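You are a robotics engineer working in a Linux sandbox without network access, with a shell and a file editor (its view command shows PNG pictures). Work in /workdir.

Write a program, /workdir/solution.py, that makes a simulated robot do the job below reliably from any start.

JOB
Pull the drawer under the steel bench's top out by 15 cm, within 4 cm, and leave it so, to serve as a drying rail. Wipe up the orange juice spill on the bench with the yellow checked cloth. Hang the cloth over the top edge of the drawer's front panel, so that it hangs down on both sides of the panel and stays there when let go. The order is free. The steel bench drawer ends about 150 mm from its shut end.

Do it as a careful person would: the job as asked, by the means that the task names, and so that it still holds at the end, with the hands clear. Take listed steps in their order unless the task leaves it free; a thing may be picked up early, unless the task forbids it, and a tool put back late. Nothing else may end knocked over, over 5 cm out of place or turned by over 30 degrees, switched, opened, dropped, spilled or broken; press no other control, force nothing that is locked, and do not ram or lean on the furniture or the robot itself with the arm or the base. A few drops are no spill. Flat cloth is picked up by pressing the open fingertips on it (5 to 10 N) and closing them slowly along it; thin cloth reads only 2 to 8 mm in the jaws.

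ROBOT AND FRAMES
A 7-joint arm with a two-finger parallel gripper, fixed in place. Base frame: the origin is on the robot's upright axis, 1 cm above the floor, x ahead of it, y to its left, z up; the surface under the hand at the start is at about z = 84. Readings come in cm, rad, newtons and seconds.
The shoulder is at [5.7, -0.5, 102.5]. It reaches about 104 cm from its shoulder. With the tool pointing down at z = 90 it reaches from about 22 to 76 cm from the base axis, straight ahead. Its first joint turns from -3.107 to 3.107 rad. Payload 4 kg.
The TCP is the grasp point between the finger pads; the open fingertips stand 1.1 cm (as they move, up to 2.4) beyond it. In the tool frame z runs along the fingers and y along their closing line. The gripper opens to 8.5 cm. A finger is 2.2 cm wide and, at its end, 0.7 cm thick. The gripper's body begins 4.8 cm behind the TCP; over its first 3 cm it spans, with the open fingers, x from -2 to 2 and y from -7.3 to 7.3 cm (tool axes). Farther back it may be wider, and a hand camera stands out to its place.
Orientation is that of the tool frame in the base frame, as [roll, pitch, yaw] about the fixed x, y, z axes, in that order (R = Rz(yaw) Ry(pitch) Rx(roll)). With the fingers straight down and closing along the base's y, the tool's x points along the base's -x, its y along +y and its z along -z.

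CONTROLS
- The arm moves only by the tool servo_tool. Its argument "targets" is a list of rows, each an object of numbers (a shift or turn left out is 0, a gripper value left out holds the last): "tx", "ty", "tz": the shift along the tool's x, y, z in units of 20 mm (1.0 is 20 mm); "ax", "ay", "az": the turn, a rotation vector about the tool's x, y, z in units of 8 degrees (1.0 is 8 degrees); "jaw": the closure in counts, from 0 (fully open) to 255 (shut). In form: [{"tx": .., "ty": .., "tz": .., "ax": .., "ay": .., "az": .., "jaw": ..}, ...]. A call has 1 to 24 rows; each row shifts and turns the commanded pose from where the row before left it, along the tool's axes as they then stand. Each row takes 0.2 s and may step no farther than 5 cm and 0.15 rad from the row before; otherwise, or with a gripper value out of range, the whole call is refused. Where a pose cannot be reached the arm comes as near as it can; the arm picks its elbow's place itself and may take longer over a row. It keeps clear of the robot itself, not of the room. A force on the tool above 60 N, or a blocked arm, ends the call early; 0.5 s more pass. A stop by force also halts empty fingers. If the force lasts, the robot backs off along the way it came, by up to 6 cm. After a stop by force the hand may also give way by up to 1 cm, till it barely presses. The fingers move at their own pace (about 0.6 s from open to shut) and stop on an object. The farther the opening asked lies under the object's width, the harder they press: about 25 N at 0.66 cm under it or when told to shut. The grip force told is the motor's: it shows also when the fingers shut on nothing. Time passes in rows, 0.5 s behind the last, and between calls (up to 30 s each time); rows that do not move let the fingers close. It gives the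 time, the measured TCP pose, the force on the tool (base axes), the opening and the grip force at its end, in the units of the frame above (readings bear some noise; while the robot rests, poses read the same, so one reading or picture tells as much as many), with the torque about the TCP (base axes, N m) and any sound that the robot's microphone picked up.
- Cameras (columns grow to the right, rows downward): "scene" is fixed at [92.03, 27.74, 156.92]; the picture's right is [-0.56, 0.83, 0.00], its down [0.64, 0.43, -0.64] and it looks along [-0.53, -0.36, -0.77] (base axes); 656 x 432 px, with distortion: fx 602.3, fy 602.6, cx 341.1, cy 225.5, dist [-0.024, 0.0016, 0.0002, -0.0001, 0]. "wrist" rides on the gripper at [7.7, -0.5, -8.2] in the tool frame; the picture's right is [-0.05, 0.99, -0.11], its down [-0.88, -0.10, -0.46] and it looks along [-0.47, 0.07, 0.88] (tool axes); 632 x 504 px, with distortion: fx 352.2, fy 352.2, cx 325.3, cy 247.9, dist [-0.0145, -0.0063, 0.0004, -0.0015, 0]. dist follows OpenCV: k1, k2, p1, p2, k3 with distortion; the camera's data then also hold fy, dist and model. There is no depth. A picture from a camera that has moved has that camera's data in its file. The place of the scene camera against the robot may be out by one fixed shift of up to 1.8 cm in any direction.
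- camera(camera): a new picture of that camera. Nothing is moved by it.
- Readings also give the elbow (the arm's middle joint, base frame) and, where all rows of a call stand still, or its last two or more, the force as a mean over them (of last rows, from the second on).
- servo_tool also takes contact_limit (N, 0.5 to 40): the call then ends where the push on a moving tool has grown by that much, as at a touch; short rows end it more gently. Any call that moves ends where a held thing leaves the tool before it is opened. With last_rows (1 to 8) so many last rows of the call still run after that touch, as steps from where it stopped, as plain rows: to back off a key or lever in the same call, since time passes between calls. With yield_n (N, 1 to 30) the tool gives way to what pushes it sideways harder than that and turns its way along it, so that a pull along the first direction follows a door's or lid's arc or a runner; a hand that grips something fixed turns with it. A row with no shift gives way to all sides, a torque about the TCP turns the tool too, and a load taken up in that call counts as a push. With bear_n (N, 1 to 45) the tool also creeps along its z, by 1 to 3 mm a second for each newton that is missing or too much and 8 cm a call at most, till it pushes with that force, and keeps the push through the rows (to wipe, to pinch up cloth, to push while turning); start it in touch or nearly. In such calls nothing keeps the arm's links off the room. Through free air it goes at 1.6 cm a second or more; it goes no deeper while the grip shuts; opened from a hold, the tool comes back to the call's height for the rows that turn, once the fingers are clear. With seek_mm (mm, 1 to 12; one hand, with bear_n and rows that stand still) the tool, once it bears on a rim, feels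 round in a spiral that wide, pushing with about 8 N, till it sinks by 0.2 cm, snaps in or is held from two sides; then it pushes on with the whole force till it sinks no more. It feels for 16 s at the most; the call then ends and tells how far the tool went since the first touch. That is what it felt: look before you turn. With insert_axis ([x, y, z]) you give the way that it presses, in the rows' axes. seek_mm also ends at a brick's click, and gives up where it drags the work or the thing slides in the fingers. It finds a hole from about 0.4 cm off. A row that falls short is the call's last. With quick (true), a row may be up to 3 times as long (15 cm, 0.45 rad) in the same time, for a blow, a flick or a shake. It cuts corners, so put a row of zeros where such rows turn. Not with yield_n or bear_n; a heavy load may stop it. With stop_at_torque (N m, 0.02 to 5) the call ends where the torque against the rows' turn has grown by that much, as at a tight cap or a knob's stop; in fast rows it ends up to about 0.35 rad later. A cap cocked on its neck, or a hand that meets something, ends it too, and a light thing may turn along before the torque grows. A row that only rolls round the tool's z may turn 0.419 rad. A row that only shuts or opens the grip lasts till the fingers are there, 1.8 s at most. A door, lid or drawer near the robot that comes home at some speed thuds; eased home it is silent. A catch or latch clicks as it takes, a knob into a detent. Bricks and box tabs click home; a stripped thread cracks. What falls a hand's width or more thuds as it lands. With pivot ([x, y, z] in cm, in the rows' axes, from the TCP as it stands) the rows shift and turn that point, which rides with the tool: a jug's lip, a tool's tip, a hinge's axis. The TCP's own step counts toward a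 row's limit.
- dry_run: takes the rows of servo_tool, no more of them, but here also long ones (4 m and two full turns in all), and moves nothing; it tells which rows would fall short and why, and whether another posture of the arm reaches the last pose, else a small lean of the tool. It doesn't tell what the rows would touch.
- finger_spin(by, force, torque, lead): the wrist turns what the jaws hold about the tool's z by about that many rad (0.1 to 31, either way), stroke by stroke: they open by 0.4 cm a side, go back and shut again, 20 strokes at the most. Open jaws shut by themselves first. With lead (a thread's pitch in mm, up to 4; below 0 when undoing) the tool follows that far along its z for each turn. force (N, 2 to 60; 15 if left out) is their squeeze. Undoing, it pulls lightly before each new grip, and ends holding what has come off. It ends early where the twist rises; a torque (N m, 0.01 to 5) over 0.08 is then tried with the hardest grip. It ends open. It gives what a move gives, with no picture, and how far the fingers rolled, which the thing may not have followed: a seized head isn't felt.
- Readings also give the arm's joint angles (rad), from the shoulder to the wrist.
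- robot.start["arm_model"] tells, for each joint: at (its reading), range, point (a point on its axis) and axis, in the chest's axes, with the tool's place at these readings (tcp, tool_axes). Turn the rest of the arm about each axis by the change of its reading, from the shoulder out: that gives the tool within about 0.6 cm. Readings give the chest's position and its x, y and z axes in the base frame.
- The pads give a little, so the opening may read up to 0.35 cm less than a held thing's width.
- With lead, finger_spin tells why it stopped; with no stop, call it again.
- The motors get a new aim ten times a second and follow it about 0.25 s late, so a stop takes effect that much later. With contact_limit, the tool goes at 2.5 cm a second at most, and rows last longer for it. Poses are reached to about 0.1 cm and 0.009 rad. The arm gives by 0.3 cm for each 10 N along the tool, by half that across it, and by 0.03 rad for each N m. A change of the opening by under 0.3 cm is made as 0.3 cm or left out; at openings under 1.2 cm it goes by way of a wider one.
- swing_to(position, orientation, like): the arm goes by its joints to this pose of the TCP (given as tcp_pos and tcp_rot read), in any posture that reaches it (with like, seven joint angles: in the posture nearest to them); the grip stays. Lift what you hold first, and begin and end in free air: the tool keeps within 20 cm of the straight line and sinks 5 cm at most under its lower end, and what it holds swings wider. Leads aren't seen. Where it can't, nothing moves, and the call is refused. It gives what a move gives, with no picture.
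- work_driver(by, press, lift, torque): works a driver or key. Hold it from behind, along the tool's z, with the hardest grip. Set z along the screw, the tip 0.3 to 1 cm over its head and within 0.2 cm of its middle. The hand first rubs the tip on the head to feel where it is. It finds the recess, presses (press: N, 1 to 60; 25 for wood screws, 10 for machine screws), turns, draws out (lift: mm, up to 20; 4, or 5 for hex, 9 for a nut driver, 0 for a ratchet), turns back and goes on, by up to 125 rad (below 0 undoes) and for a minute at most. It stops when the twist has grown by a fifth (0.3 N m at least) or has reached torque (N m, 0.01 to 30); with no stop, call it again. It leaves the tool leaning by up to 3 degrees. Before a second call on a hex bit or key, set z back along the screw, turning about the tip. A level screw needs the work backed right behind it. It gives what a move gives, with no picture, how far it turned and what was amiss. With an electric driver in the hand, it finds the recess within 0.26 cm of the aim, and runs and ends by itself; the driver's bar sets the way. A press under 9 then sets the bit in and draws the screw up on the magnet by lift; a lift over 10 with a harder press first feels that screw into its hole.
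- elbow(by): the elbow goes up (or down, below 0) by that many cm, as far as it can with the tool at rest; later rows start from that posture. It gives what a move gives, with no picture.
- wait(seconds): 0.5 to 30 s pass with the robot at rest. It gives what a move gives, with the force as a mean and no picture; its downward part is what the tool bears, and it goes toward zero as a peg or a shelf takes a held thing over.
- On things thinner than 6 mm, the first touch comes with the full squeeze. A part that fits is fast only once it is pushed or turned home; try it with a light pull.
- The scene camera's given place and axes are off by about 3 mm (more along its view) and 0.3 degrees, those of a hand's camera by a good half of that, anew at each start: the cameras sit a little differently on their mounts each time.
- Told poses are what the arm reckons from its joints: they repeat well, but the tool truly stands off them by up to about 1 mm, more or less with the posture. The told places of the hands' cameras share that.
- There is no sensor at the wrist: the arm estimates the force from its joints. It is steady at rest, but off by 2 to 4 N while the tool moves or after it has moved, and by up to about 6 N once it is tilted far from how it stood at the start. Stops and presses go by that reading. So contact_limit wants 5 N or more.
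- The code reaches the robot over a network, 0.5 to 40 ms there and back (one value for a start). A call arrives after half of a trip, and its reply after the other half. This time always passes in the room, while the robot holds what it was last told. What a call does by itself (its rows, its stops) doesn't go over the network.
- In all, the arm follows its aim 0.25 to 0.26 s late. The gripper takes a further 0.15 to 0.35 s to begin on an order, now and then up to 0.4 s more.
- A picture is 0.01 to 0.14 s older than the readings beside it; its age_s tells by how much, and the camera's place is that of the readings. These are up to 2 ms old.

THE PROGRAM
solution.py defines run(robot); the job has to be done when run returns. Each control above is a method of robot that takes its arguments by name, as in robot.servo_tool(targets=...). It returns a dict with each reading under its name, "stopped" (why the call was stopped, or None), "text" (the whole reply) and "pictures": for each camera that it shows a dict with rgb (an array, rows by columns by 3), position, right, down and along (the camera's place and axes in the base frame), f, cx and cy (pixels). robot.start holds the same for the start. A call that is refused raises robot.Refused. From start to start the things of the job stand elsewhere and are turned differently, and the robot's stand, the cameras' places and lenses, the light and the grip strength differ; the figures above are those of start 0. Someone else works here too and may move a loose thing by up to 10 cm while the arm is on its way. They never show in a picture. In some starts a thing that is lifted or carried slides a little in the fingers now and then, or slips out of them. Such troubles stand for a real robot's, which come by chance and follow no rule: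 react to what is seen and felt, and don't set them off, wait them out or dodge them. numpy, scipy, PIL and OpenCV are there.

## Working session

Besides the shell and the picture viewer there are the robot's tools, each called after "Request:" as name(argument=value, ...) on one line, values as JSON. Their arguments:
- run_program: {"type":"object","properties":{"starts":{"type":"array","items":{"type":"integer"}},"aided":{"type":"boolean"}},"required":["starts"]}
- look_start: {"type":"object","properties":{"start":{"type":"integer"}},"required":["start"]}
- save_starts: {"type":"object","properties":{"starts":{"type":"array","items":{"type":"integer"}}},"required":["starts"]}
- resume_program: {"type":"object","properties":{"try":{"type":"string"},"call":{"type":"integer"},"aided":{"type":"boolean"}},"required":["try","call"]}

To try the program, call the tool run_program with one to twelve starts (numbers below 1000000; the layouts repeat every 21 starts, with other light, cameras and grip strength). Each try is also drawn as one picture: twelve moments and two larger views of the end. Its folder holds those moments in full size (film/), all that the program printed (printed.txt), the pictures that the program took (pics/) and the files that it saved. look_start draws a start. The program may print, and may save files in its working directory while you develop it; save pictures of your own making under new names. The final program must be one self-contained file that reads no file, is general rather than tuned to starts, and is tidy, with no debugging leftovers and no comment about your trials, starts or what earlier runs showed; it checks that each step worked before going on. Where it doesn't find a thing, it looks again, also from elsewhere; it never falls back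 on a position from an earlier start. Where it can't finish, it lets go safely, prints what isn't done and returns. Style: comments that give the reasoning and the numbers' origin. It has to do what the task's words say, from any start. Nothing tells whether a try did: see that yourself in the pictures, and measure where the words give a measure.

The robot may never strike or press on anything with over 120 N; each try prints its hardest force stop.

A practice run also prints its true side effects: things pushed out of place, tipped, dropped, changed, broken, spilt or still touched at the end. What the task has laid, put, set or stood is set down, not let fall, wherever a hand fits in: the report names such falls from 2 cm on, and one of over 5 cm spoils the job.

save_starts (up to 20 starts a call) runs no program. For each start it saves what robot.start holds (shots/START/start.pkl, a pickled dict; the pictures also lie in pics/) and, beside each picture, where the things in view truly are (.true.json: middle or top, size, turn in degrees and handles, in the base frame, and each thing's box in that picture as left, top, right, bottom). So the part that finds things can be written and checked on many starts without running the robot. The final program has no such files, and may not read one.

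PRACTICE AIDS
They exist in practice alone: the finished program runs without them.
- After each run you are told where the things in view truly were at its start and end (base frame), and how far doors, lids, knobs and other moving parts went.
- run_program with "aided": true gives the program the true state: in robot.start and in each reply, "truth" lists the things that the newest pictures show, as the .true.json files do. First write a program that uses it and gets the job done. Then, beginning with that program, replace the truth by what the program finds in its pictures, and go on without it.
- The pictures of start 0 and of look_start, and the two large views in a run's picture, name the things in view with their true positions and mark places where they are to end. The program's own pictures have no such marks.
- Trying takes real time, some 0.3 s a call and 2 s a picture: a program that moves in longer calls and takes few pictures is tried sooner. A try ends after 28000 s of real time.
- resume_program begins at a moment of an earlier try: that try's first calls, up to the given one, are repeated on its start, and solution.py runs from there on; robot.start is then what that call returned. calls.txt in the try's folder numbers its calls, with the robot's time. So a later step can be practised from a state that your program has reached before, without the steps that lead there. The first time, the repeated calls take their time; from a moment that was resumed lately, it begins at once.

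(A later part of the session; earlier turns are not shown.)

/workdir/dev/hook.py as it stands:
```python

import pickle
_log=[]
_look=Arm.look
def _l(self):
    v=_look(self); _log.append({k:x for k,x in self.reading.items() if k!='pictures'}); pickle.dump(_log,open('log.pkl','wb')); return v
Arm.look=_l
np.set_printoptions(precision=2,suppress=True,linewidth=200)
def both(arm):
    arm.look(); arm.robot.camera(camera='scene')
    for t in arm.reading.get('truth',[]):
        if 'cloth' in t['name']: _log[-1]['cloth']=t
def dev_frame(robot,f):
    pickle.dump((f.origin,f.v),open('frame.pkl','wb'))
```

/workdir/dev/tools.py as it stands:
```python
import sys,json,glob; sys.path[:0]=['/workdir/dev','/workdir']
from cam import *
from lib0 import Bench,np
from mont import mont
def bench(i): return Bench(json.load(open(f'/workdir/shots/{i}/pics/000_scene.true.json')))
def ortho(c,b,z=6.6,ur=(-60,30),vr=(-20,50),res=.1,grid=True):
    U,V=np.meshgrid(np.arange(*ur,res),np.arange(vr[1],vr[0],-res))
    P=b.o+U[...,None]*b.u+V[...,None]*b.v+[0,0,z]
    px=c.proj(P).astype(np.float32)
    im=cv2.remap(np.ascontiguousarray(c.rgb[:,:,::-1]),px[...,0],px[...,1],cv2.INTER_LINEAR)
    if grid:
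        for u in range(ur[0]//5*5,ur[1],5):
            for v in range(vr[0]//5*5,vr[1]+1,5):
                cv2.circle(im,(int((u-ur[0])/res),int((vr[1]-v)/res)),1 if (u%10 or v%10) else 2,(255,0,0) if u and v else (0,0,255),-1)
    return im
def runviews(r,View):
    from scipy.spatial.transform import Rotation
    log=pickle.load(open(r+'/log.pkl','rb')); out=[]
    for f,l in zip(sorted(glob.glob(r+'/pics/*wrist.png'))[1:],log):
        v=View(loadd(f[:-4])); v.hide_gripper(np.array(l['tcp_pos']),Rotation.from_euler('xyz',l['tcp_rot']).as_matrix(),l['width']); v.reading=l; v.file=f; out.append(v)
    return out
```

View /workdir/m1.png

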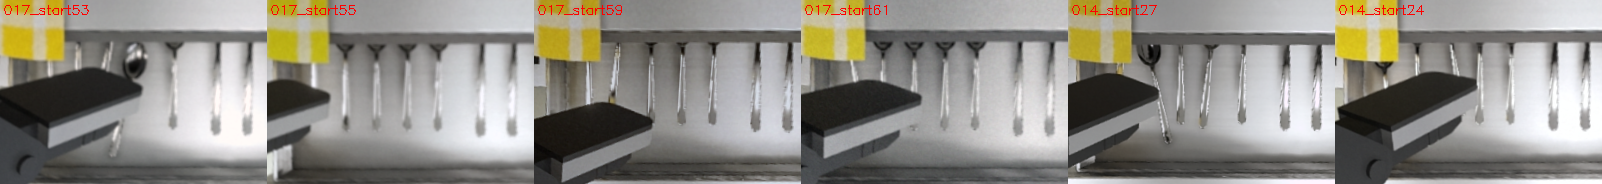

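```bash
cd /workdir && wc -l src/*.py dev/hook.py && cat src/10_base.py src/15_const.py
```

```text
  273 src/10_base.py
   17 src/15_const.py
  195 src/20_survey.py
   49 src/30_drawer.py
   73 src/40_top.py
  163 src/50_cloth.py
   45 src/60_main.py
   14 dev/hook.py
  829 total
from contextlib import suppress
from functools import cached_property
from itertools import product

import cv2
import numpy as np
from scipy import ndimage
from scipy.spatial.transform import Rotation

UP = np.array([0.0, 0.0, 1.0])


class Failed(Exception):
    """A step could not be done."""


class Slipped(Failed):
    """The cloth is not in the fingers."""


def unit(vector):
    vector = np.asarray(vector, float)
    return vector / np.linalg.norm(vector)


def level(vector):
    return unit(np.asarray(vector) * [1, 1, 0])


def tool_axes(along, camera_side):
    """The tool's rotation with the fingers along one direction and the camera toward another."""
    z = unit(along)
    x = unit(camera_side - z * (camera_side @ z))
    return np.column_stack([x, np.cross(z, x), z])


def disc(radius):
    return cv2.getStructuringElement(cv2.MORPH_ELLIPSE, (2 * radius + 1,) * 2)


class Frame:
    """An upright frame: u to the right, v ahead, z up."""

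    def __init__(self, origin, ahead):
        self.origin = np.asarray(origin, float)
        self.v = level(ahead)
        self.u = np.cross(self.v, UP)
        self.axes = np.array([self.u, self.v, UP])

    def direction(self, u, v, z):
        return np.stack(np.broadcast_arrays(u, v, z), -1) @ self.axes

    def point(self, u, v, z):
        return self.origin + self.direction(u, v, z)

    def local(self, point):
        return (np.asarray(point) - self.origin) @ self.axes.T

    def shifted(self, u, v, z):
        return Frame(self.point(u, v, z), self.v)


class View:
    """A white-balanced picture with its camera model."""

    def __init__(self, picture):
        self.position = np.array(picture["position"], float)
        self.axes = np.array([picture["right"], picture["down"], picture["along"]], float)
        self.focal = np.array([picture["f"], picture.get("fy", picture["f"])])
        self.centre = np.array([picture["cx"], picture["cy"]])
        self.dist = np.array(picture.get("dist", np.zeros(5)), float)
        raw = np.asarray(picture["rgb"], np.float32) / 255
        rgb = raw
        # Steel and floor fill most of any picture, so the pale, unclipped pixels tell the cast.
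        for paleness in (0.25, 0.12):
            some = rgb[::4, ::4]
            high, low = some.max(2), some.min(2)
            grey = some[(high - low < paleness * high) & (low > 0.2) & (raw[::4, ::4].max(2) < 0.96)]
            if len(grey) > 100:
                rgb = rgb / np.median(grey / grey.mean(1, keepdims=True), 0)
        self.rgb = rgb.astype(np.float32)
        self.grey = raw.mean(2)
        self.hue, self.saturation, self.value = cv2.split(
            cv2.cvtColor(cv2.GaussianBlur(self.rgb, (0, 0), 0.7), cv2.COLOR_RGB2HSV))
        self.free = np.ones(self.grey.shape, np.uint8)

    def project(self, points):
        """Pixels of base-frame points; far outside the picture for those behind or beside the lens."""
        seen = (np.asarray(points, float) - self.position) @ self.axes.T
        depth = np.maximum(seen[..., 2], 1e-3)
        x, y = seen[..., 0] / depth, seen[..., 1] / depth
        r2 = x * x + y * y
        k1, k2, p1, p2, k3 = self.dist
        # The lens polynomial holds only out to the picture's corners.
        inside = r2 < 3
        r2 = r2 * inside
        gain = 1 + r2 * (k1 + r2 * (k2 + r2 * k3))
        x, y = (x * gain + inside * (2 * p1 * x * y + p2 * (r2 + 2 * x * x)),
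                y * gain + inside * (2 * p2 * x * y + p1 * (r2 + 2 * y * y)))
        return np.clip(np.stack([x, y], -1) * self.focal + self.centre, -9000, 9000).astype(np.float32)

    def sample(self, points, *layers):
        """Each layer's values at a 2-D grid of points; 0 outside the picture."""
        pixels = self.project(points)
        return [cv2.remap(np.asarray(layer, np.float32), pixels, None, cv2.INTER_LINEAR) for layer in layers]

    def hide_gripper(self, position, rotation, width):
        """Marks the fingers and the gripper's body (the data sheet's sizes and 0.4 cm) as not free."""
        half = width / 2
        parts = [[(x, y, z) for x, z in ((-4, -4.6), (2.1, -4.6), (2.1, -7.5)) for y in (-7.5, 7.5)]]
        for side in (-1, 1):
            pad = [(x, side * y, 2.8 - 0.15 * width) for x in (-1.5, 1.5) for y in (half - 0.4, half + 1.4)]
            links = [(x, side * y, -4.4) for x in (-2.4, 2.4) for y in (half - 1.0, half + 4.0)]
            parts.append(pad + links)
        for part in parts:
            pixels = self.project(position + np.array(part) @ rotation.T).astype(np.int32)
            cv2.fillConvexPoly(self.free, cv2.convexHull(pixels), 0)

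    def yellow(self, saturation, value=0.25):
        """The cloth's checks: their hue is 46 to 58 degrees, that of the juice under 42."""
        return (self.hue > 43) & (self.hue < 68) & (self.saturation > saturation) & (self.value > value)

    def orange(self, saturation):
        """Juice on steel has a hue of 24 to 41 degrees, by the light."""
        return (self.hue > 17) & (self.hue < 47) & (self.saturation > saturation) & (self.value > 0.35)

    @cached_property
    def bare(self):
        """Where neither gripper nor cloth is seen: the cloth's stripes would pass for edges of the bench."""
        cloth = cv2.morphologyEx(self.yellow(0.45).astype(np.uint8), cv2.MORPH_CLOSE, disc(8))
        return self.free * (1 - cv2.dilate(cloth, disc(3)))


class Kinematics:
    """The arm's model, used to keep to one posture (elbow up) and to know the reach."""

    def __init__(self, reading):
        model = reading["arm_model"]
        chest = np.array(reading["chest position"])
        self.zero = np.array(model["at"])
        self.points = np.array(model["point"]) + chest
        self.axes = np.array([unit(axis) for axis in model["axis"]])
        self.tcp = np.array(model["tcp"]) + chest
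        self.tool = Rotation.from_matrix(np.array(model["tool_axes"]).T).as_matrix()
        self.shoulder = np.r_[self.points[0, :2], self.points[1, 2]]
        self.hand_length = np.linalg.norm(self.tcp - self.points[5])
        self.arm_length = np.linalg.norm(np.diff(self.points[1::2], axis=0), axis=1).sum()

    def forward(self, joints):
        turn, shift, points, axes = np.eye(3), np.zeros(3), [], []
        steps = Rotation.from_rotvec(self.axes * (joints - self.zero)[:, None]).as_matrix()
        for point, axis, step in zip(self.points, self.axes, steps):
            points.append(turn @ point + shift)
            axes.append(turn @ axis)
            shift = shift + turn @ (point - step @ point)
            turn = turn @ step
        return turn @ self.tcp + shift, turn @ self.tool, np.array(points), np.array(axes)

    def posture(self, position, rotation):
        """Joint angles for a pose with the third joint at 0, which keeps the elbow over the arm's line."""
        out = position - rotation[:, 2] * self.hand_length - self.shoulder
        joints = np.array([np.arctan2(out[1], out[0]), 0.6, 0.0, 1.4, 0.0, 1.0, 0.0])
        for _ in range(60):
            at, turned, points, axes = self.forward(joints)
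            # 30 cm count as much as a radian.
            error = np.r_[(position - at) / 30, Rotation.from_matrix(rotation @ turned.T).as_rotvec()]
            jacobian = np.vstack([np.cross(axes, at - points).T / 30, axes.T])
            jacobian[:, 2] = 0
            step = jacobian.T @ np.linalg.solve(jacobian @ jacobian.T + 1e-3 * np.eye(6), error)
            if np.abs(step).max() < 1e-3:
                break
            joints += step * min(1.0, 0.4 / np.abs(step).max())
            joints[3] = max(joints[3], 0.1)
        return np.clip((joints + np.pi) % (2 * np.pi) - np.pi, -3.0, 3.0)

    def leaning(self, position, camera_side, least=0.0, toward=None):
        """A downward tool, leant (away from the shoulder, if not told) till the elbow keeps a bend of 0.6 rad."""
        toward = level(position - self.shoulder if toward is None else toward)
        for lean in np.arange(least, 1.6, 0.02):
            along = toward * np.sin(lean) - UP * np.cos(lean)
            if np.linalg.norm(position - along * self.hand_length - self.shoulder) < self.arm_length * np.cos(0.3):
                break
        return tool_axes(along, camera_side)


class Arm:
    """Moves in base-frame poses and keeps the latest reading."""

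    def __init__(self, robot):
        self.robot = robot
        self.reading = robot.start
        self.model = Kinematics(robot.start)
        camera = View(robot.start["pictures"]["wrist"])
        self.camera_offset = (camera.position - self.position) @ self.rotation
        self.camera_axes = Rotation.from_matrix(camera.axes @ self.rotation).as_matrix()

    @property
    def position(self):
        return np.array(self.reading["tcp_pos"], float)

    @property
    def rotation(self):
        return Rotation.from_euler("xyz", self.reading["tcp_rot"]).as_matrix()

    @property
    def width(self):
        return self.reading["width"]

    @property
    def holds_cloth(self):
        """Jaws that are shut on nothing read 0, on cloth 0.2 cm or more."""
        return 0.15 < self.width < 3.5

    def rows(self, poses, step, turn=0.12):
        """Straight lines through the poses, cut into rows of at most step cm and turn rad."""
        at, turned, rows = self.position, self.rotation, []
        for position, rotation in poses:
            shift = position - at
            spin = np.zeros(3) if rotation is None else Rotation.from_matrix(turned.T @ rotation).as_rotvec()
            count = int(np.ceil(max(np.linalg.norm(shift) / step, np.linalg.norm(spin) / turn, 1)))
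            for _ in range(count):
                # A row's units are 2 cm and 8 degrees.
                values = np.r_[shift @ turned / 2, np.degrees(spin) / 8] / count
                rows.append(dict(zip(("tx", "ty", "tz", "ax", "ay", "az"), values.tolist())))
                turned = turned @ Rotation.from_rotvec(spin / count).as_matrix()
            at = position
        return rows

    def servo(self, rows, **options):
        """Runs the rows, 24 to a call; False if something stopped them."""
        for first in range(0, len(rows), 24):
            self.reading = self.robot.servo_tool(targets=rows[first:first + 24], **options)
            if self.reading["stopped"]:
                return False
        return True

    def follow(self, poses, step=3.0, **options):
        return self.servo(self.rows(poses, step), **options)

    def move(self, position, rotation=None, step=3.0, **options):
        return self.follow([(position, rotation)], step, **options)

    def set_jaws(self, opening):
        self.servo([{"jaw": round(255 * (1 - opening / OPEN))}])

    def swing(self, position, rotation):
        """Goes by the joints, so that the wrist can unwind from the ends of its range."""
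        for share in (0.25, 0.35, 0.5, 1.0):
            try:
                self.reading = self.robot.swing_to(
                    position=position.tolist(), orientation=Rotation.from_matrix(rotation).as_euler("xyz").tolist(),
                    like=self.model.posture(position, rotation).tolist())
                break
            except self.robot.Refused:
                # A part of the way in straight rows gives the planner another pose to begin from.
                spin = Rotation.from_matrix(self.rotation.T @ rotation).as_rotvec()
                self.move(self.position + share * (position - self.position),
                          self.rotation @ Rotation.from_rotvec(share * spin).as_matrix())
        if np.linalg.norm(self.position - position) > 2:
            raise Failed("the arm did not get where it was sent")

    def look(self):
        view = View(self.robot.camera(camera="wrist")["pictures"]["wrist"])
        view.hide_gripper(self.position, self.rotation, self.width)
        return view

    def look_from(self, eye, target, upward):
        """A picture from eye toward target, with upward at its top."""
        along = unit(target - eye)
        down = -unit(upward - along * (upward @ along))
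        rotation = np.column_stack([np.cross(down, along), down, along]) @ self.camera_axes
        self.swing(eye - rotation @ self.camera_offset, rotation)
        return self.look()
BENCH_LINES = [(0.2, 0.0), (0.2, -4.7)]
DRAWER_LINES = [(-2.6, -5.2), (-2.6, -7.5), (0.6, -19.5)]
GRIP_Z = -6.45
PANEL_FRONT, PANEL_FOOT, PANEL_WIDTH = 0.6, -19.5, 47.0
TOP_ABOUT = 85.0
CLOTH_LOFT = 0.65
LIP_FRONT = -2.5
DRAWER_OUT = 15.0
PANEL_BACK, PANEL_TOP = 2.5, -5.1
FINGERTIP = 2.4
CELL = 0.2
LIP_HEIGHT = 2.35
OPEN = 8.5
LONGEST = 43.0
SHORTEST = 26.0
HANG_U = -3.0
DRAWER, WIPE, HANG = "pulling the drawer out", "wiping up the juice", "hanging the cloth over the drawer's front"
```

```bash
cd /workdir && cat src/20_survey.py src/30_drawer.py
```

```text
def spot_cloth(view, height):
    """The middle of the densest field of yellow checks and their number; signs and pails have none."""
    cell = 0.4
    x = np.arange(-110, 110, cell)
    grid = Frame([0, 0, height], [0, 1, 0]).point(x[None], x[:, None], 0)
    tint, = view.sample(grid, view.saturation * view.yellow(0.1))
    # The checks repeat every 3.5 cm.
    peaks = cv2.GaussianBlur(tint, (0, 0), 0.5 / cell) - cv2.GaussianBlur(tint, (0, 0), 1.5 / cell)
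    _, _, stats, middles = cv2.connectedComponentsWithStats((peaks > 0.04).astype(np.uint8), connectivity=4)
    area = stats[:, cv2.CC_STAT_AREA] * cell ** 2
    checks = middles[(area > 1.5) & (area < 9) & (stats[:, 2:4].max(1) * cell < 4.5)] * cell + x[0]
    if len(checks) == 0:
        return None, 0
    near = np.linalg.norm(checks[:, None] - checks, axis=2)
    checks = checks[(near < 5.5).sum(1) >= 4]
    if len(checks) == 0:
        return None, 0
    near = np.linalg.norm(checks[:, None] - checks, axis=2) < 24
    field = checks[near[near.sum(1).argmax()]]
    return np.r_[field.mean(0), height], len(field)


def cloth_height(views, middle):
    """The height at which the cloth's checks in two pictures fall on one another."""
    x = np.arange(-24, 24, 0.3)
    grid = Frame(middle, [0, 1, 0]).point(x[None], x[:, None], 0)
    tints = [view.saturation * view.yellow(0.1) for view in views]

    def match(rise):
        (a, free_a), (b, free_b) = (view.sample(grid + rise * UP, tint, view.free) for view, tint in zip(views, tints))
        both = free_a * free_b > 0.99
        return np.corrcoef(a[both], b[both])[0, 1] if min(a[both].sum(), b[both].sum()) > 0 else 0.0

    rise = max(np.arange(-5, 5.1, 0.5), key=match)
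    rise = max(rise + np.arange(-0.4, 0.41, 0.1), key=match)
    return middle[2] + rise, match(rise)


def headings(view, outward):
    """Directions away from the robot, square to the main families of long level lines in a picture."""
    lines = cv2.createLineSegmentDetector().detect((view.grey * 255).astype(np.uint8))[0]
    if lines is None:
        return []
    ends = lines.reshape(-1, 2, 2)
    columns, rows = np.clip(ends.mean(1), 0, np.array(view.free.shape[::-1]) - 1).astype(int).T
    weights = np.linalg.norm(ends[:, 0] - ends[:, 1], axis=1) ** 2 * view.bare[rows, columns]
    rays = np.dstack([(ends - view.centre) / view.focal, np.ones((len(ends), 2))]) @ view.axes
    normals = np.cross(rays[:, 0], rays[:, 1]) * [1, 1, 0]
    normals *= (np.sign(normals @ outward) / np.linalg.norm(normals, axis=1))[:, None]
    found = []
    while len(found) < 4 and weights.any():
        votes = weights * (normals @ normals.T > np.cos(np.radians(1.5)))
        found.append(unit(votes[votes.sum(1).argmax()] @ normals))
        weights = weights * (normals @ found[-1] < np.cos(np.radians(5)))
    return found


def line_strength(view, frame, span):
    """A function of (v, z) that tells, from 0 to 1, how clear an edge along u the picture shows there."""
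    _, eye_v, eye_z = frame.local(view.position)
    distance = np.hypot(eye_v, eye_z - GRIP_Z)
    # Every line along u is one bearing as seen from the camera.
    bearing = np.arctan2(-eye_v, eye_z - GRIP_Z) + np.arange(-0.75, 0.75, 0.002)
    grid = frame.point(np.arange(*span, 0.3)[None], eye_v + distance * np.sin(bearing)[:, None],
                       eye_z - distance * np.cos(bearing)[:, None])
    grey, bare = view.sample(grid, view.grey, view.bare)
    step = np.abs(cv2.blur(cv2.Sobel(np.log(grey + 0.1), -1, 0, 1) / 4, (17, 1)))
    usable = cv2.blur(bare, (19, 3)) > 0.99
    strength = (usable * step / (step + 0.06)).sum(1) / np.maximum(usable.sum(1), 0.5 * grid.shape[1])
    strength = ndimage.gaussian_filter1d(strength, 1.5)
    return lambda v, z: np.interp(np.arctan2(v - eye_v, eye_z - z), bearing, strength, 0, 0)


def fit_front(views, frame, span, slack, turn):
    """Fits the section of the bench's front to the pictures, within slack cm and turn degrees.
    Gives the frame, how far the drawer stands out, and the edges' mean strength."""
    ahead = np.arange(-slack, slack + 0.01, 0.1)[:, None]
    rise = np.arange(-1.0, 1.01, 0.1)[None]
    drawer_at = np.arange(-slack - 22, slack + 0.01, 0.1)[:, None]

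    def fit(degrees):
        angle = np.radians(degrees)
        turned = Frame(frame.origin, frame.direction(np.sin(angle), np.cos(angle), 0))
        whole = [line_strength(view, turned, (-45, 45)) for view in views]
        part = [line_strength(view, turned, span) for view in views]
        bench = sum(seen(v + ahead, z + rise) for seen in whole for v, z in BENCH_LINES)
        drawer = sum(seen(v + drawer_at, z + rise) for seen in part for v, z in DRAWER_LINES)
        # The drawer may stand out of the bench, but not into it.
        total = bench + np.maximum.accumulate(drawer)[-len(ahead):]
        row, column = np.unravel_index(total.argmax(), total.shape)
        out = ahead[row, 0] - drawer_at[drawer[:len(drawer) - len(ahead) + row + 1, column].argmax(), 0]
        strength = total.max() / len(views) / len(BENCH_LINES + DRAWER_LINES)
        return turned.shifted(0, ahead[row, 0], rise[0, column]), out, strength

    degrees = max(np.arange(-turn, turn + 0.1, 0.5), key=lambda d: fit(d)[2])
    return max((fit(degrees + d) for d in (-0.3, -0.15, 0, 0.15, 0.3)), key=lambda found: found[2])


def panel_middle(views, frame, out):
    """Where along the edge the drawer's bright panel stands against the dark under the bench,
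    and how clear its weaker end is."""
    cell = 0.2
    u = np.arange(-60, 60, cell)
    grid = frame.point(u[None], PANEL_FRONT - out, np.arange(PANEL_FOOT + 1, GRIP_Z - 2, cell)[:, None])
    rising = np.zeros(len(u))
    for view in views:
        grey, free = view.sample(grid, view.grey, view.free)
        step = ndimage.gaussian_filter1d(np.log(grey + 0.1), 1.5, axis=1, order=1) * (cv2.erode(free, disc(6)) > 0.99)
        rising += (step / (np.abs(step) + 0.03)).mean(0) / len(views)
    # The width may be off by a few percent.
    half, give = round(PANEL_WIDTH / 2 / cell), round(1.0 / cell)
    left, right = (ndimage.maximum_filter1d(sign * rising, 2 * give + 1) for sign in (1, -1))
    both = np.minimum(left[:-2 * half], right[2 * half:])
    first = int(np.clip(ndimage.gaussian_filter1d(both, 2).argmax(), 2 * give, len(both) - 2 * give - 1))
    near = np.arange(-2 * give, 2 * give + 1) + first
    return (u[near[rising[near].argmax()]] + u[near[rising[near + 2 * half].argmin()] + 2 * half]) / 2, both[first]


def find_cloth(arm):
    """A first, rough place of the cloth: from the start's pictures, else by looking round."""
    views = [View(picture) for picture in arm.robot.start["pictures"].values()]
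    for degrees in (None, 0, -50, 50, -100, 100):
        if degrees is not None:
            toward = Frame(np.r_[arm.model.shoulder[:2], TOP_ABOUT],
                           [np.cos(np.radians(degrees)), np.sin(np.radians(degrees)), 0])
            views = [arm.look_from(toward.point(0, 42, 45), toward.point(0, 47, 0), toward.v)]
        middle, checks = max((spot_cloth(view, TOP_ABOUT) for view in views), key=lambda found: found[1])
        # A quarter of its hundred checks is more than anything else shows.
        if checks >= 25:
            return middle
    raise Failed("the cloth was not found")


def guess_fronts(arm, middle, side):
    """Rough frames on the bench's front edge, the likeliest first, with the top's height from two pictures
    of the cloth. The second, which is also given, is from well to one side (1 right, -1 left), where the front shows."""
    toward = Frame(middle, middle - arm.model.shoulder)
    for _ in range(3):
        views = [arm.look_from(toward.point(0, -12, 42), toward.point(0, -8, 0), toward.v),
                 arm.look_from(toward.point(32 * side, -22, 36), toward.point(8 * side, -5, 0), side * toward.u)]
        height, match = cloth_height(views, middle)
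        # The pictures disagree if the cloth was moved between them.
        if match > 0.8:
            break
    else:
        raise Failed("the bench top's height could not be measured")
    closer, checks = spot_cloth(views[0], height)
    middle = np.r_[(closer if checks else middle)[:2], height - CLOTH_LOFT]
    fits = []
    for ahead in headings(views[1], toward.v):
        # The edge runs between the robot (15 cm from its shoulder) and the cloth (9 cm from its middle).
        slack = ((middle - arm.model.shoulder) @ ahead - 15 - 9) / 2
        if slack > 0:
            frame, _, strength = fit_front(views[1:], Frame(middle - (9 + slack) * ahead, ahead),
                                           sorted((5 * side, 45 * side)), slack, 0)
            fits.append((strength, Frame(np.r_[frame.origin[:2], middle[2]], frame.v)))
    return [frame for _, frame in sorted(fits, key=lambda fit: -fit[0])], views[1]


def front_views(arm, frame):
    """The bench's front from a slant above and from level, with the hand 25 cm off it."""
    yield arm.look_from(frame.point(-6, -36, 21), frame.point(-5, 0, GRIP_Z), frame.u)
    yield arm.look_from(frame.point(-6, -46, -2), frame.point(-5, 0, GRIP_Z), frame.u)


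def measure_front(arm, frame, overview):
    """The bench's frame and the drawer's travel from a rough frame near the drawer, if that is borne out."""
    slant = next(front_views(arm, frame))
    frame, out, strength = fit_front([overview, slant], frame, (-20, 20), 8, 2)
    along, clearness = panel_middle([slant], frame, out)
    print("fit", round(strength, 2), round(clearness, 2), end=" ")  #DEV
    # Real edges score about 0.5, chance ones half that. The hand goes below the top only when the front is known.
    if strength > 0.3:
        frame = frame.shifted(along, 0, 0)
        views = list(front_views(arm, frame))
        frame, out, strength = fit_front([overview] + views, frame, (-16, 16), 2, 1)
        along, clearness = panel_middle(views, frame, out)
        print(round(strength, 2), round(clearness, 2), end=" ")  #DEV
        if min(strength, clearness) > 0.35:
            return frame.shifted(along, 0, 0), out
    raise Failed("no drawer shows here")


def find_bench(arm):
    """The bench's frame (origin on the top's front edge over the drawer's middle), and how far the drawer is out."""
    middle = find_cloth(arm)
    for side in (1, -1):
        guesses, overview = guess_fronts(arm, middle, side)
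        # The robot itself stands before the cloth, so the drawer is looked for beside it.
        for aside, frame in product((30, 45, 15), guesses[:2]):
            with suppress(Failed):
                return measure_front(arm, frame.shifted(side * aside, 0, 0), overview)
    raise Failed("the bench's drawer was not found")


def drawer_travel(arm, bench, about, slack):
    """How far the drawer stands out, within slack cm of about: where all of its long edges show at once."""
    out = np.arange(max(about - slack, 0), about + slack, 0.1)
    front = arm.look_from(bench.point(-4, -44, 6), bench.point(-4, -12, GRIP_Z), bench.u)
    above = arm.look_from(bench.point(-4, -22, 33), bench.point(-4, -4, GRIP_Z), bench.u)
    back_edge = [(PANEL_BACK, PANEL_TOP)]
    score = sum(np.log(0.02 + line_strength(view, bench, (-17, 17))(v - out, z))
                for view, lines in ((front, back_edge + DRAWER_LINES), (above, back_edge + DRAWER_LINES[:1]))
                for v, z in lines)
    return out[score.argmax()]


def open_drawer(arm, bench, out):
    """Takes the pull's folded lip between level fingers, one over and one under, and draws it out."""
    rotation = tool_axes(bench.v, bench.u)

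    def before_lip(distance):
        return bench.point(-4, LIP_FRONT - out - distance, GRIP_Z)

    def holds_lip():
        return abs(arm.width - LIP_HEIGHT) < 0.8

    for _ in range(4):
        arm.set_jaws(LIP_HEIGHT + 3)
        arm.swing(before_lip(14), rotation)
        arm.move(before_lip(4), rotation)
        # The fingertips end 1.7 cm over the pull, 0.8 cm short of the bench's apron.
        if not arm.move(before_lip(0.7), rotation, step=0.5, contact_limit=8):
            arm.move(arm.position - 1.2 * bench.v)
        arm.set_jaws(0)
        if holds_lip():
            # Under the runners' drag of 10 to 20 N the arm and the pads give by about 1 cm.
            way = DRAWER_OUT - out + np.sign(DRAWER_OUT - out)
            # Eased in and out, so that the cutlery inside stays put.
            start, shares = arm.position, (1 - np.cos(np.linspace(0, np.pi, 25)[1:])) / 2
            arm.follow([(start - bench.v * way * share, None) for share in shares])
            out += (start - arm.position) @ bench.v - np.sign(way)
        # A lip that is still between the pads can't be far from where the hand took it.
        slack = 2 if holds_lip() else 20
        arm.set_jaws(LIP_HEIGHT + 3)
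        arm.move(arm.position - 6 * bench.v)
        arm.set_jaws(OPEN)
        out = drawer_travel(arm, bench, out, slack)
        print("out", round(out, 1))  #DEV
        if abs(out - DRAWER_OUT) < 1.8:
            return out
    raise Failed(f"the drawer stands {out:.0f} cm out")
```

```bash
cd /workdir && cat src/40_top.py src/50_cloth.py src/60_main.py dev/hook.py
```

```text
class Map:
    """A level grid over the bench and the drawer, onto which pictures are laid."""

    def __init__(self, bench, height):
        self.uv = np.dstack(np.meshgrid(np.arange(-75, 35, CELL), np.arange(-25, 50, CELL)))
        self.u, self.v = self.uv.transpose(2, 0, 1)
        self.grid = bench.point(self.u, self.v, height)

    def shows(self, view, mask=True):
        """The cells that are in sight and fall on the picture's mask."""
        shown, free = view.sample(self.grid, view.free * mask, view.free)
        return (shown > 0.5) & (free > 0.99)

    def box(self, low, high):
        return ((self.uv >= low) & (self.uv <= high)).all(2)


def morph(mask, operation, radius):
    return cv2.morphologyEx(mask.astype(np.uint8), operation, disc(round(radius / CELL))) > 0


def patches(mask):
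    """A mask's connected parts, the largest first."""
    _, labels, stats, _ = cv2.connectedComponentsWithStats(mask.astype(np.uint8))
    return (labels == label for label in 1 + np.argsort(-stats[1:, cv2.CC_STAT_AREA]))


def area(mask):
    return mask.sum() * CELL ** 2


def cloth_patch(checks):
    """The largest field of checks, with the pale stripes (1 cm wide) between them filled in."""
    return ndimage.binary_fill_holes(next(patches(morph(checks, cv2.MORPH_CLOSE, 1.2)), checks))


def find_spill(arm, bench):
    """The (u, v) of the spill's cells, and the v at which the nearest thing stands behind it."""
    top = Map(bench, 0)
    for u in (-4, -20, 8):
        views = [arm.look_from(bench.point(u + aside, back, 33), bench.point(u, 8, 0), bench.u)
                 for aside, back in ((0, -20), (-10, -8))]
        first, second = (top.shows(view, view.orange(0.22)) for view in views)
        # Mirror images move with the camera, so steel is what is grey in either picture.
        steel = np.any([top.shows(view, view.saturation < 0.2) for view in views], 0)
        for patch in patches(morph(first | second, cv2.MORPH_OPEN, 0.4) & (top.v > 0)):
            # One of the cloth's checks has 7 cm2.
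            if area(patch) < 12:
                break
            rim = morph(patch, cv2.MORPH_DILATE, 2) & ~morph(patch, cv2.MORPH_DILATE, 0.8)
            # The brown tray is of much the same hue. But a puddle has steel all round it, and it lies flat,
            # so that both pictures put it in one place.
            whole = not (rim[[0, -1]].any() or rim[:, [0, -1]].any())
            if whole and area(patch) < 250 and steel[rim].mean() > 0.6 and (first & second)[patch].mean() > 0.75:
                spill = top.uv[patch]
                things = np.all([top.shows(view, (view.saturation > 0.45) & ~view.yellow(0)) for view in views], 0)
                behind = top.box((spill[:, 0].min() - 10, spill[:, 1].max() + 1), (spill[:, 0].max() + 12, np.inf))
                return spill, top.v[morph(things, cv2.MORPH_OPEN, 0.4) & behind].min(initial=np.inf)
    raise Failed("the spill was not found")


def juice_left(view, bench, spill):
    """The (u, v) of the cells round the spill that still show juice, or that can't be seen."""
    top = Map(bench, 0)
    held = cloth_patch(top.shows(view, view.orange(0.2) | view.yellow(0.2)))
    seen = top.shows(view) & ~morph(held, cv2.MORPH_DILATE, 1.5)
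    # A thin film is paler than the puddle; the damp trace of a wipe has no colour and dries by itself.
    film = morph(top.shows(view, view.orange(0.11)) & seen, cv2.MORPH_OPEN, CELL)
    # Drops are pushed ahead of the cloth, to the right.
    near = top.box(spill.min(0) - (4, 4), spill.max(0) + (9, 4))
    return top.uv[(film & near) | (top.box(spill.min(0), spill.max(0)) & ~seen)]


def tip_pose(tip, rotation):
    """The TCP's pose that puts the shut fingertips at a point."""
    return tip - FINGERTIP * rotation[:, 2], rotation


def aloft(arm, bench, u, v, z):
    """A pose for the fingertips, with the tool as upright as the reach allows."""
    tip = bench.point(u, v, z)
    return tip_pose(tip, arm.model.leaning(tip, bench.u, least=0.3))


def carry(arm, poses, step, **options):
    """Moves with the cloth and makes sure that it is still held."""
    arrived = arm.follow(poses, step, **options)
    print(f"[{arm.reading['time_s']:.0f} {arm.width}]", arm.reading["stopped"] or "", end="")  #DEV
    if not arm.holds_cloth:
        raise Slipped("the cloth slipped out of the fingers")
    if not arrived:
        raise Failed(f"the arm was {arm.reading['stopped']}")


def locate_cloth(arm, bench, top, about):
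    """The cloth's cells, from a picture taken right over it. It is looked for at about (u, v), then to both sides."""
    for place in (about, (-10, 10), (-40, 12)):
        for _ in range(3):
            # Aimed 5 cm short, since the fingers hide that side of the picture.
            view = arm.look_from(bench.point(place[0] + 3, place[1] - 6, 42), bench.point(place[0] - 5, place[1], 0),
                                 bench.u)
            cloth = cloth_patch(top.shows(view, view.yellow(0.35)) & (top.v > -3))
            if area(cloth & (top.v > 3)) < 25:
                break
            place, aim = top.uv[cloth].mean(0), place
            if np.linalg.norm(place - aim) < 7:
                return cloth
    raise Failed("the cloth was not found on the bench")


def choose_pinch(cells, end):
    """A place 2.5 cm inside the middle of the cloth's right (1) or left (-1) end, and the direction along it.
    Held by the middle of an edge, the cloth falls into pleats of even length."""
    angle = np.radians((cv2.minAreaRect(cells.astype(np.float32))[2] + 45) % 90 - 45)
    axes = np.array([[np.cos(angle), np.sin(angle)], [-np.sin(angle), np.cos(angle)]])
    along, across = (cells @ axes.T * (end, 1)).T
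    middle = np.median(across[along > along.max() - 5])
    place = np.array([end * (along[np.abs(across - middle) < 2].max() - 2.5), middle]) @ axes
    # Both open fingertips have to bear on the top.
    return np.maximum(place, (-np.inf, OPEN / 2 + 1)), axes[0]


def pinch_cloth(arm, bench, about):
    """Pinches the cloth where it lies. Gives the place, the cloth's middle and how far it stretches from the fingers."""
    top = Map(bench, CLOTH_LOFT)
    for _ in range(4):
        cloth = locate_cloth(arm, bench, top, about)
        cells = top.uv[cloth]
        about = cells.mean(0)
        # What is too short from its right end is taken by the other, to be drawn out afresh.
        for end in (1, -1):
            place, direction = choose_pinch(cells, end)
            length = np.linalg.norm(cells - place, axis=1).max()
            if length > SHORTEST:
                break
        direction = bench.direction(*direction, 0)
        # Any lean is about the jaws' closing line, so that both fingertips touch alike.
        rotation = arm.model.leaning(bench.point(*place, 2), direction, toward=direction)
        arm.swing(bench.point(*place, 14), rotation)
        arm.move(bench.point(*place, 5), rotation)
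        # Someone may have moved the cloth meanwhile.
        view = arm.look()
        changed = cloth_patch(top.shows(view, view.yellow(0.35))) ^ cloth
        changed = changed[top.shows(view) & top.box(place - 11, place + 11) & (top.v > 0)].mean()
        print("cloth", about, round(area(cloth)), place, round(length, 1), round(changed, 2))  #DEV
        if changed < 0.18:
            break
    else:
        raise Failed("the cloth did not lie still")
    arm.move(bench.point(*place, 1.9), rotation)
    # 1.2 s to come to bear with 7 N, then the fingertips close along the cloth in eight steps.
    arm.servo([{}] * 6 + [{"jaw": int(jaw)} for jaw in np.linspace(32, 255, 8)] + [{}], bear_n=7)
    return place, about, length


def lay_out(arm, bench, lane):
    """Draws the held cloth out along the bench, over the free place where it lay, and lets go."""
    carry(arm, [aloft(arm, bench, -46, lane, LONGEST), aloft(arm, bench, -22, lane, 3), aloft(arm, bench, -12, lane, 2)],
          2.5)
    arm.set_jaws(OPEN)
    arm.move(arm.position + 15 * UP)


def wipe(arm, bench, wet, limit, length):
    """Lays the cloth down left of the wet cells, scrubs across them, and draws its dry tail through after them.
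    Things stand from v = limit on."""
    (left, near), (right, far) = wet.min(0), wet.max(0)
    # The folds under the hand reach 6 cm to either side of the fingertips, the tail 9 cm.
    lane = max(min((near + far) / 2 - 1, limit - 9), near - 4, 5)
    sides = max(min(far - 0.5, limit - 6), lane), max(min(near + 0.5, lane), 3)
    rotation = arm.model.leaning(bench.point(right + 6, far, 3), bench.u, least=0.5)

    def on_top(u, v):
        # The leant fingertips' corners and two layers of cloth take 1.7 cm.
        return tip_pose(bench.point(u, v, 2.0), rotation)

    first = on_top(left - 3, lane)
    carry(arm, [aloft(arm, bench, left - 3 - 0.63 * length, lane - 1, length + 1.5), first], 3.5)
    strokes = [on_top(u, sides[index % 2]) for index, u in enumerate(np.arange(left - 1, right + 3, 2))]
    carry(arm, [first] * 3 + strokes + [on_top(right + 6, lane)], 3.0, bear_n=7, insert_axis=(-UP @ rotation).tolist())
    carry(arm, [aloft(arm, bench, right + 7, lane, 12), aloft(arm, bench, right + 7, lane - 2, length + 1.5)], 3.0)


def wipe_up(arm, bench, spill, limit, length):
    """Wipes till no more than a drop is left; False if four passes don't do it."""
    wet = spill
    for _ in range(4):
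        wipe(arm, bench, wet, limit, length)
        # Seen from over the drawer, neither the cloth nor the lamp's glare hides the place.
        carry(arm, [aloft(arm, bench, spill[:, 0].min() - 5, -3.5, length + 1.5)], 3.0)
        wet = juice_left(arm.look(), bench, spill)
        print("left", round(len(wet) * CELL ** 2, 2))  #DEV
        if len(wet) * CELL ** 2 < 0.5:
            return True
    return False


def hang(arm, bench, out, length):
    """Lowers the cloth's tail into the drawer, then leads the held end over the panel and down its front."""
    # The way suits a cloth that stretches 33.5 cm from the fingers; of any more, half goes to each side.
    more = (length - 33.5) / 2

    def by_lip(v, z, tilt):
        rotation = tool_axes(bench.direction(0.35, np.sin(tilt), -np.cos(tilt)), bench.u)
        return tip_pose(bench.point(HANG_U, LIP_FRONT - out + v, PANEL_TOP + z), rotation)

    gap = (PANEL_BACK - out) / 2
    # The tail goes in near the bench, lest a corner stay outside the panel, and ends just over the cutlery.
    carry(arm, [aloft(arm, bench, HANG_U, gap + 2, length), aloft(arm, bench, HANG_U, gap, PANEL_TOP + 21 + 2 * more)], 2.5)
    both(arm)  #DEV
    # The fingers keep some 17 cm of cloth between them and the panel's back edge, so the tail stays in.
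    carry(arm, [by_lip(4, 18 + more, 0.1), by_lip(-2 - more / 2, 14.5 + more, 0.3), by_lip(-6.5 - more, 8, 0.6),
                by_lip(-7 - more, 1, 0.9), by_lip(-5.5, -3.5 - more, 1.1), by_lip(-4, -6 - more, 1.2)], 2.0)
    both(arm)  #DEV
    # Half open, the upper finger stays clear of the pull.
    arm.set_jaws(3.8)
    arm.follow([by_lip(-10, -6 - more, 1.2), by_lip(-16, 0, 1.2)])
    arm.set_jaws(OPEN)


def hangs(arm, bench, out):
    """Whether cloth shows 7 cm down on both faces of the panel, and none of it on the bench."""
    u = np.arange(-PANEL_WIDTH / 2, PANEL_WIDTH / 2, CELL)[None]
    front = arm.look_from(bench.point(HANG_U, -out - 32, 4), bench.point(HANG_U - 3, -out, -9), bench.u)
    both(arm)  #DEV
    arm.swing(*aloft(arm, bench, HANG_U - 8, -out - 14, 22))
    both(arm)  #DEV
    behind = arm.look_from(bench.point(HANG_U - 9, 8, 30), bench.point(HANG_U - 5, -10, GRIP_Z), bench.u)
    widths = [CELL * view.sample(bench.point(u, v, z), cv2.morphologyEx(
        (view.yellow(0.35, 0.12) | view.orange(0.45)).astype(np.uint8), cv2.MORPH_CLOSE, disc(6)))[0].sum()
        for view, v, z in ((front, LIP_FRONT - out, PANEL_TOP - 7), (behind, PANEL_BACK - out, PANEL_TOP - 7),
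                           (behind, 1.5, 0))]
    print("hangs", np.array(widths))  #DEV
    return min(widths[:2]) > 3 and widths[2] < 1


def wipe_and_hang(arm, bench, out, undone):
    """Takes the cloth up again wherever it slips, and goes on with what is not yet done."""
    spill, limit = find_spill(arm, bench)
    # Where the cloth is looked for first: it lies left of the spill.
    about = spill.mean(0) - (29, 0)
    for _ in range(8):
        try:
            place, middle, length = pinch_cloth(arm, bench, about)
            # Lifted toward its own middle, the cloth is not dragged into what stands round it.
            carry(arm, [(bench.point(*(0.7 * place + 0.3 * middle), 13), arm.rotation),
                        aloft(arm, bench, *middle, max(length, SHORTEST) + 1.5)], 3.0)
            if length < SHORTEST:
                lay_out(arm, bench, 11)
                about = (-26, 11)
                continue
            if WIPE in undone and wipe_up(arm, bench, spill, limit, length):
                undone.remove(WIPE)
            hang(arm, bench, out, length)
            if hangs(arm, bench, out):
                undone.remove(HANG)
                return
        except Slipped:
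            print("SLIPPED at", bench.local(arm.position))  #DEV
            both(arm)  #DEV
            arm.set_jaws(OPEN)
            arm.move(arm.position - 8 * arm.rotation[:, 2])
            arm.move(arm.position + max(20 - bench.local(arm.position)[2], 0) * UP)
        about = (bench.local(arm.position)[0], 10)
    raise Failed("the cloth could not be kept hold of")


def run(robot):
    arm = Arm(robot)
    undone = [DRAWER, WIPE, HANG]
    try:
        bench, out = find_bench(arm)
        dev_frame(robot, bench)  #DEV
        out = open_drawer(arm, bench, out)
        undone.remove(DRAWER)
        wipe_and_hang(arm, bench, out, undone)
    except (Failed, robot.Refused) as reason:
        print(f"Gave up: {reason}.")
    print("Not done: " + "; ".join(undone) if undone else "Done.")

import pickle
_log=[]
_look=Arm.look
def _l(self):
    v=_look(self); _log.append({k:x for k,x in self.reading.items() if k!='pictures'}); pickle.dump(_log,open('log.pkl','wb')); return v
Arm.look=_l
np.set_printoptions(precision=2,suppress=True,linewidth=200)
def both(arm):
    arm.look(); arm.robot.camera(camera='scene')
    for t in arm.reading.get('truth',[]):
        if 'cloth' in t['name']: _log[-1]['cloth']=t
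def dev_frame(robot,f):
    pickle.dump((f.origin,f.v),open('frame.pkl','wb'))
```

```bash
cd /workdir && ls runs | tail -15; ls runs/017_*60* 2>/dev/null | head -30; cat mk2.py; cat dev/ends.py; cat dev/rep.py; cat mont.py
```

```text
014_start33
015_start24
016_start24
017_start43
017_start44
017_start47
017_start49
017_start51
017_start53
017_start55
017_start56
017_start58
017_start59
017_start60
017_start61
calls.txt
film
film.png
frame.pkl
log.pkl
pics
printed.txt
solution.py
import sys,glob; sys.path.insert(0,'dev')
from tools import *
b=bench(int(sys.argv[1])%21)
s=''.join(open(f).read() for f in sorted(glob.glob('src/*.py')))+open('dev/hook.py').read()
s+=f'\nb=Frame({b.o.tolist()},{b.v.tolist()}).shifted(0,2.5,6.6)\n'+open(sys.argv[2]).read()
open('solution.py','w').write(s)
import sys; sys.path.insert(0,'dev')
from tools import *
from cur import *
ims=[];L=[]
for r in sorted(glob.glob(f'runs/{sys.argv[1]}_*')):
    try: T=Frame(*pickle.load(open(r+'/frame.pkl','rb')))
    except Exception:
        b=bench(int(r.split('start')[1])%21); T=Frame(b.o,b.v).shifted(0,2.5,6.6)
    F=sorted(glob.glob(r+'/pics/*wrist.png')); V=[View(loadd(f[:-4])) for f in F[-9:]]
    def near(p): return min(V[::-1],key=lambda w:round(np.linalg.norm(T.local(w.position)-p)/3))
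    def o(w,g): return (np.dstack(w.sample(g,*w.rgb.transpose(2,0,1)[::-1])).clip(0,1)*255).astype(np.uint8)
    u=np.arange(-21,12,.16)[None]
    ims.append(np.hstack([o(near((-3,-47,4)),T.point(u,-17.5,np.arange(4,-26,-.16)[:,None])),o(near((-12,8,30)),T.point(u,np.arange(5,-25,-.16)[:,None],-5)),o(near((-7,-6,49)),T.point(u+4,np.arange(30,0,-.16)[:,None],0))])); L.append(r[9:])
mont(ims,'m1.png',3,1,L)
import sys; sys.path.insert(0,'dev')
from tools import *
from cur import *
np.set_printoptions(precision=0,suppress=True,linewidth=200)
for r in sorted(glob.glob(f'runs/{sys.argv[1]}_*')):
    s=int(r.split('start')[1]); b=bench(s%21); T=Frame(b.o,b.v).shifted(0,2.5,6.6)
    log=pickle.load(open(r+'/log.pkl','rb')); print(s)
    for l in log:
        if 'cloth' in l and l['width']<3:
            c=l['cloth']; k=[x for x in c if 'corner' in x][0]
            print('  tcp',T.local(l['tcp_pos']),'mid',T.local(c['centre']),*T.local(c[k]), [T.local(t['centre']).round(1).tolist() for t in l['truth'] if 'paper cup' in t['name']])
import sys,cv2,numpy as np
def mont(files,out,cols=4,scale=0.6,labels=None):
    ims=[]
    for i,f in enumerate(files):
        im=cv2.imread(f) if isinstance(f,str) else f
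        im=cv2.resize(im,None,fx=scale,fy=scale,interpolation=cv2.INTER_AREA)
        t=labels[i] if labels else (f[-28:] if isinstance(f,str) else str(i))
        cv2.putText(im,str(t),(3,14),0,0.45,(0,0,255),1)
        ims.append(im)
    h=max(i.shape[0] for i in ims);w=max(i.shape[1] for i in ims)
    rows=(len(ims)+cols-1)//cols
    M=np.zeros((rows*h,cols*w,3),np.uint8)
    for k,im in enumerate(ims):
        M[k//cols*h:k//cols*h+im.shape[0],k%cols*w:k%cols*w+im.shape[1]]=im
    cv2.imwrite(out,M)
if __name__=='__main__':
    mont(sys.argv[4:],sys.argv[1],int(sys.argv[2]),float(sys.argv[3]))
```

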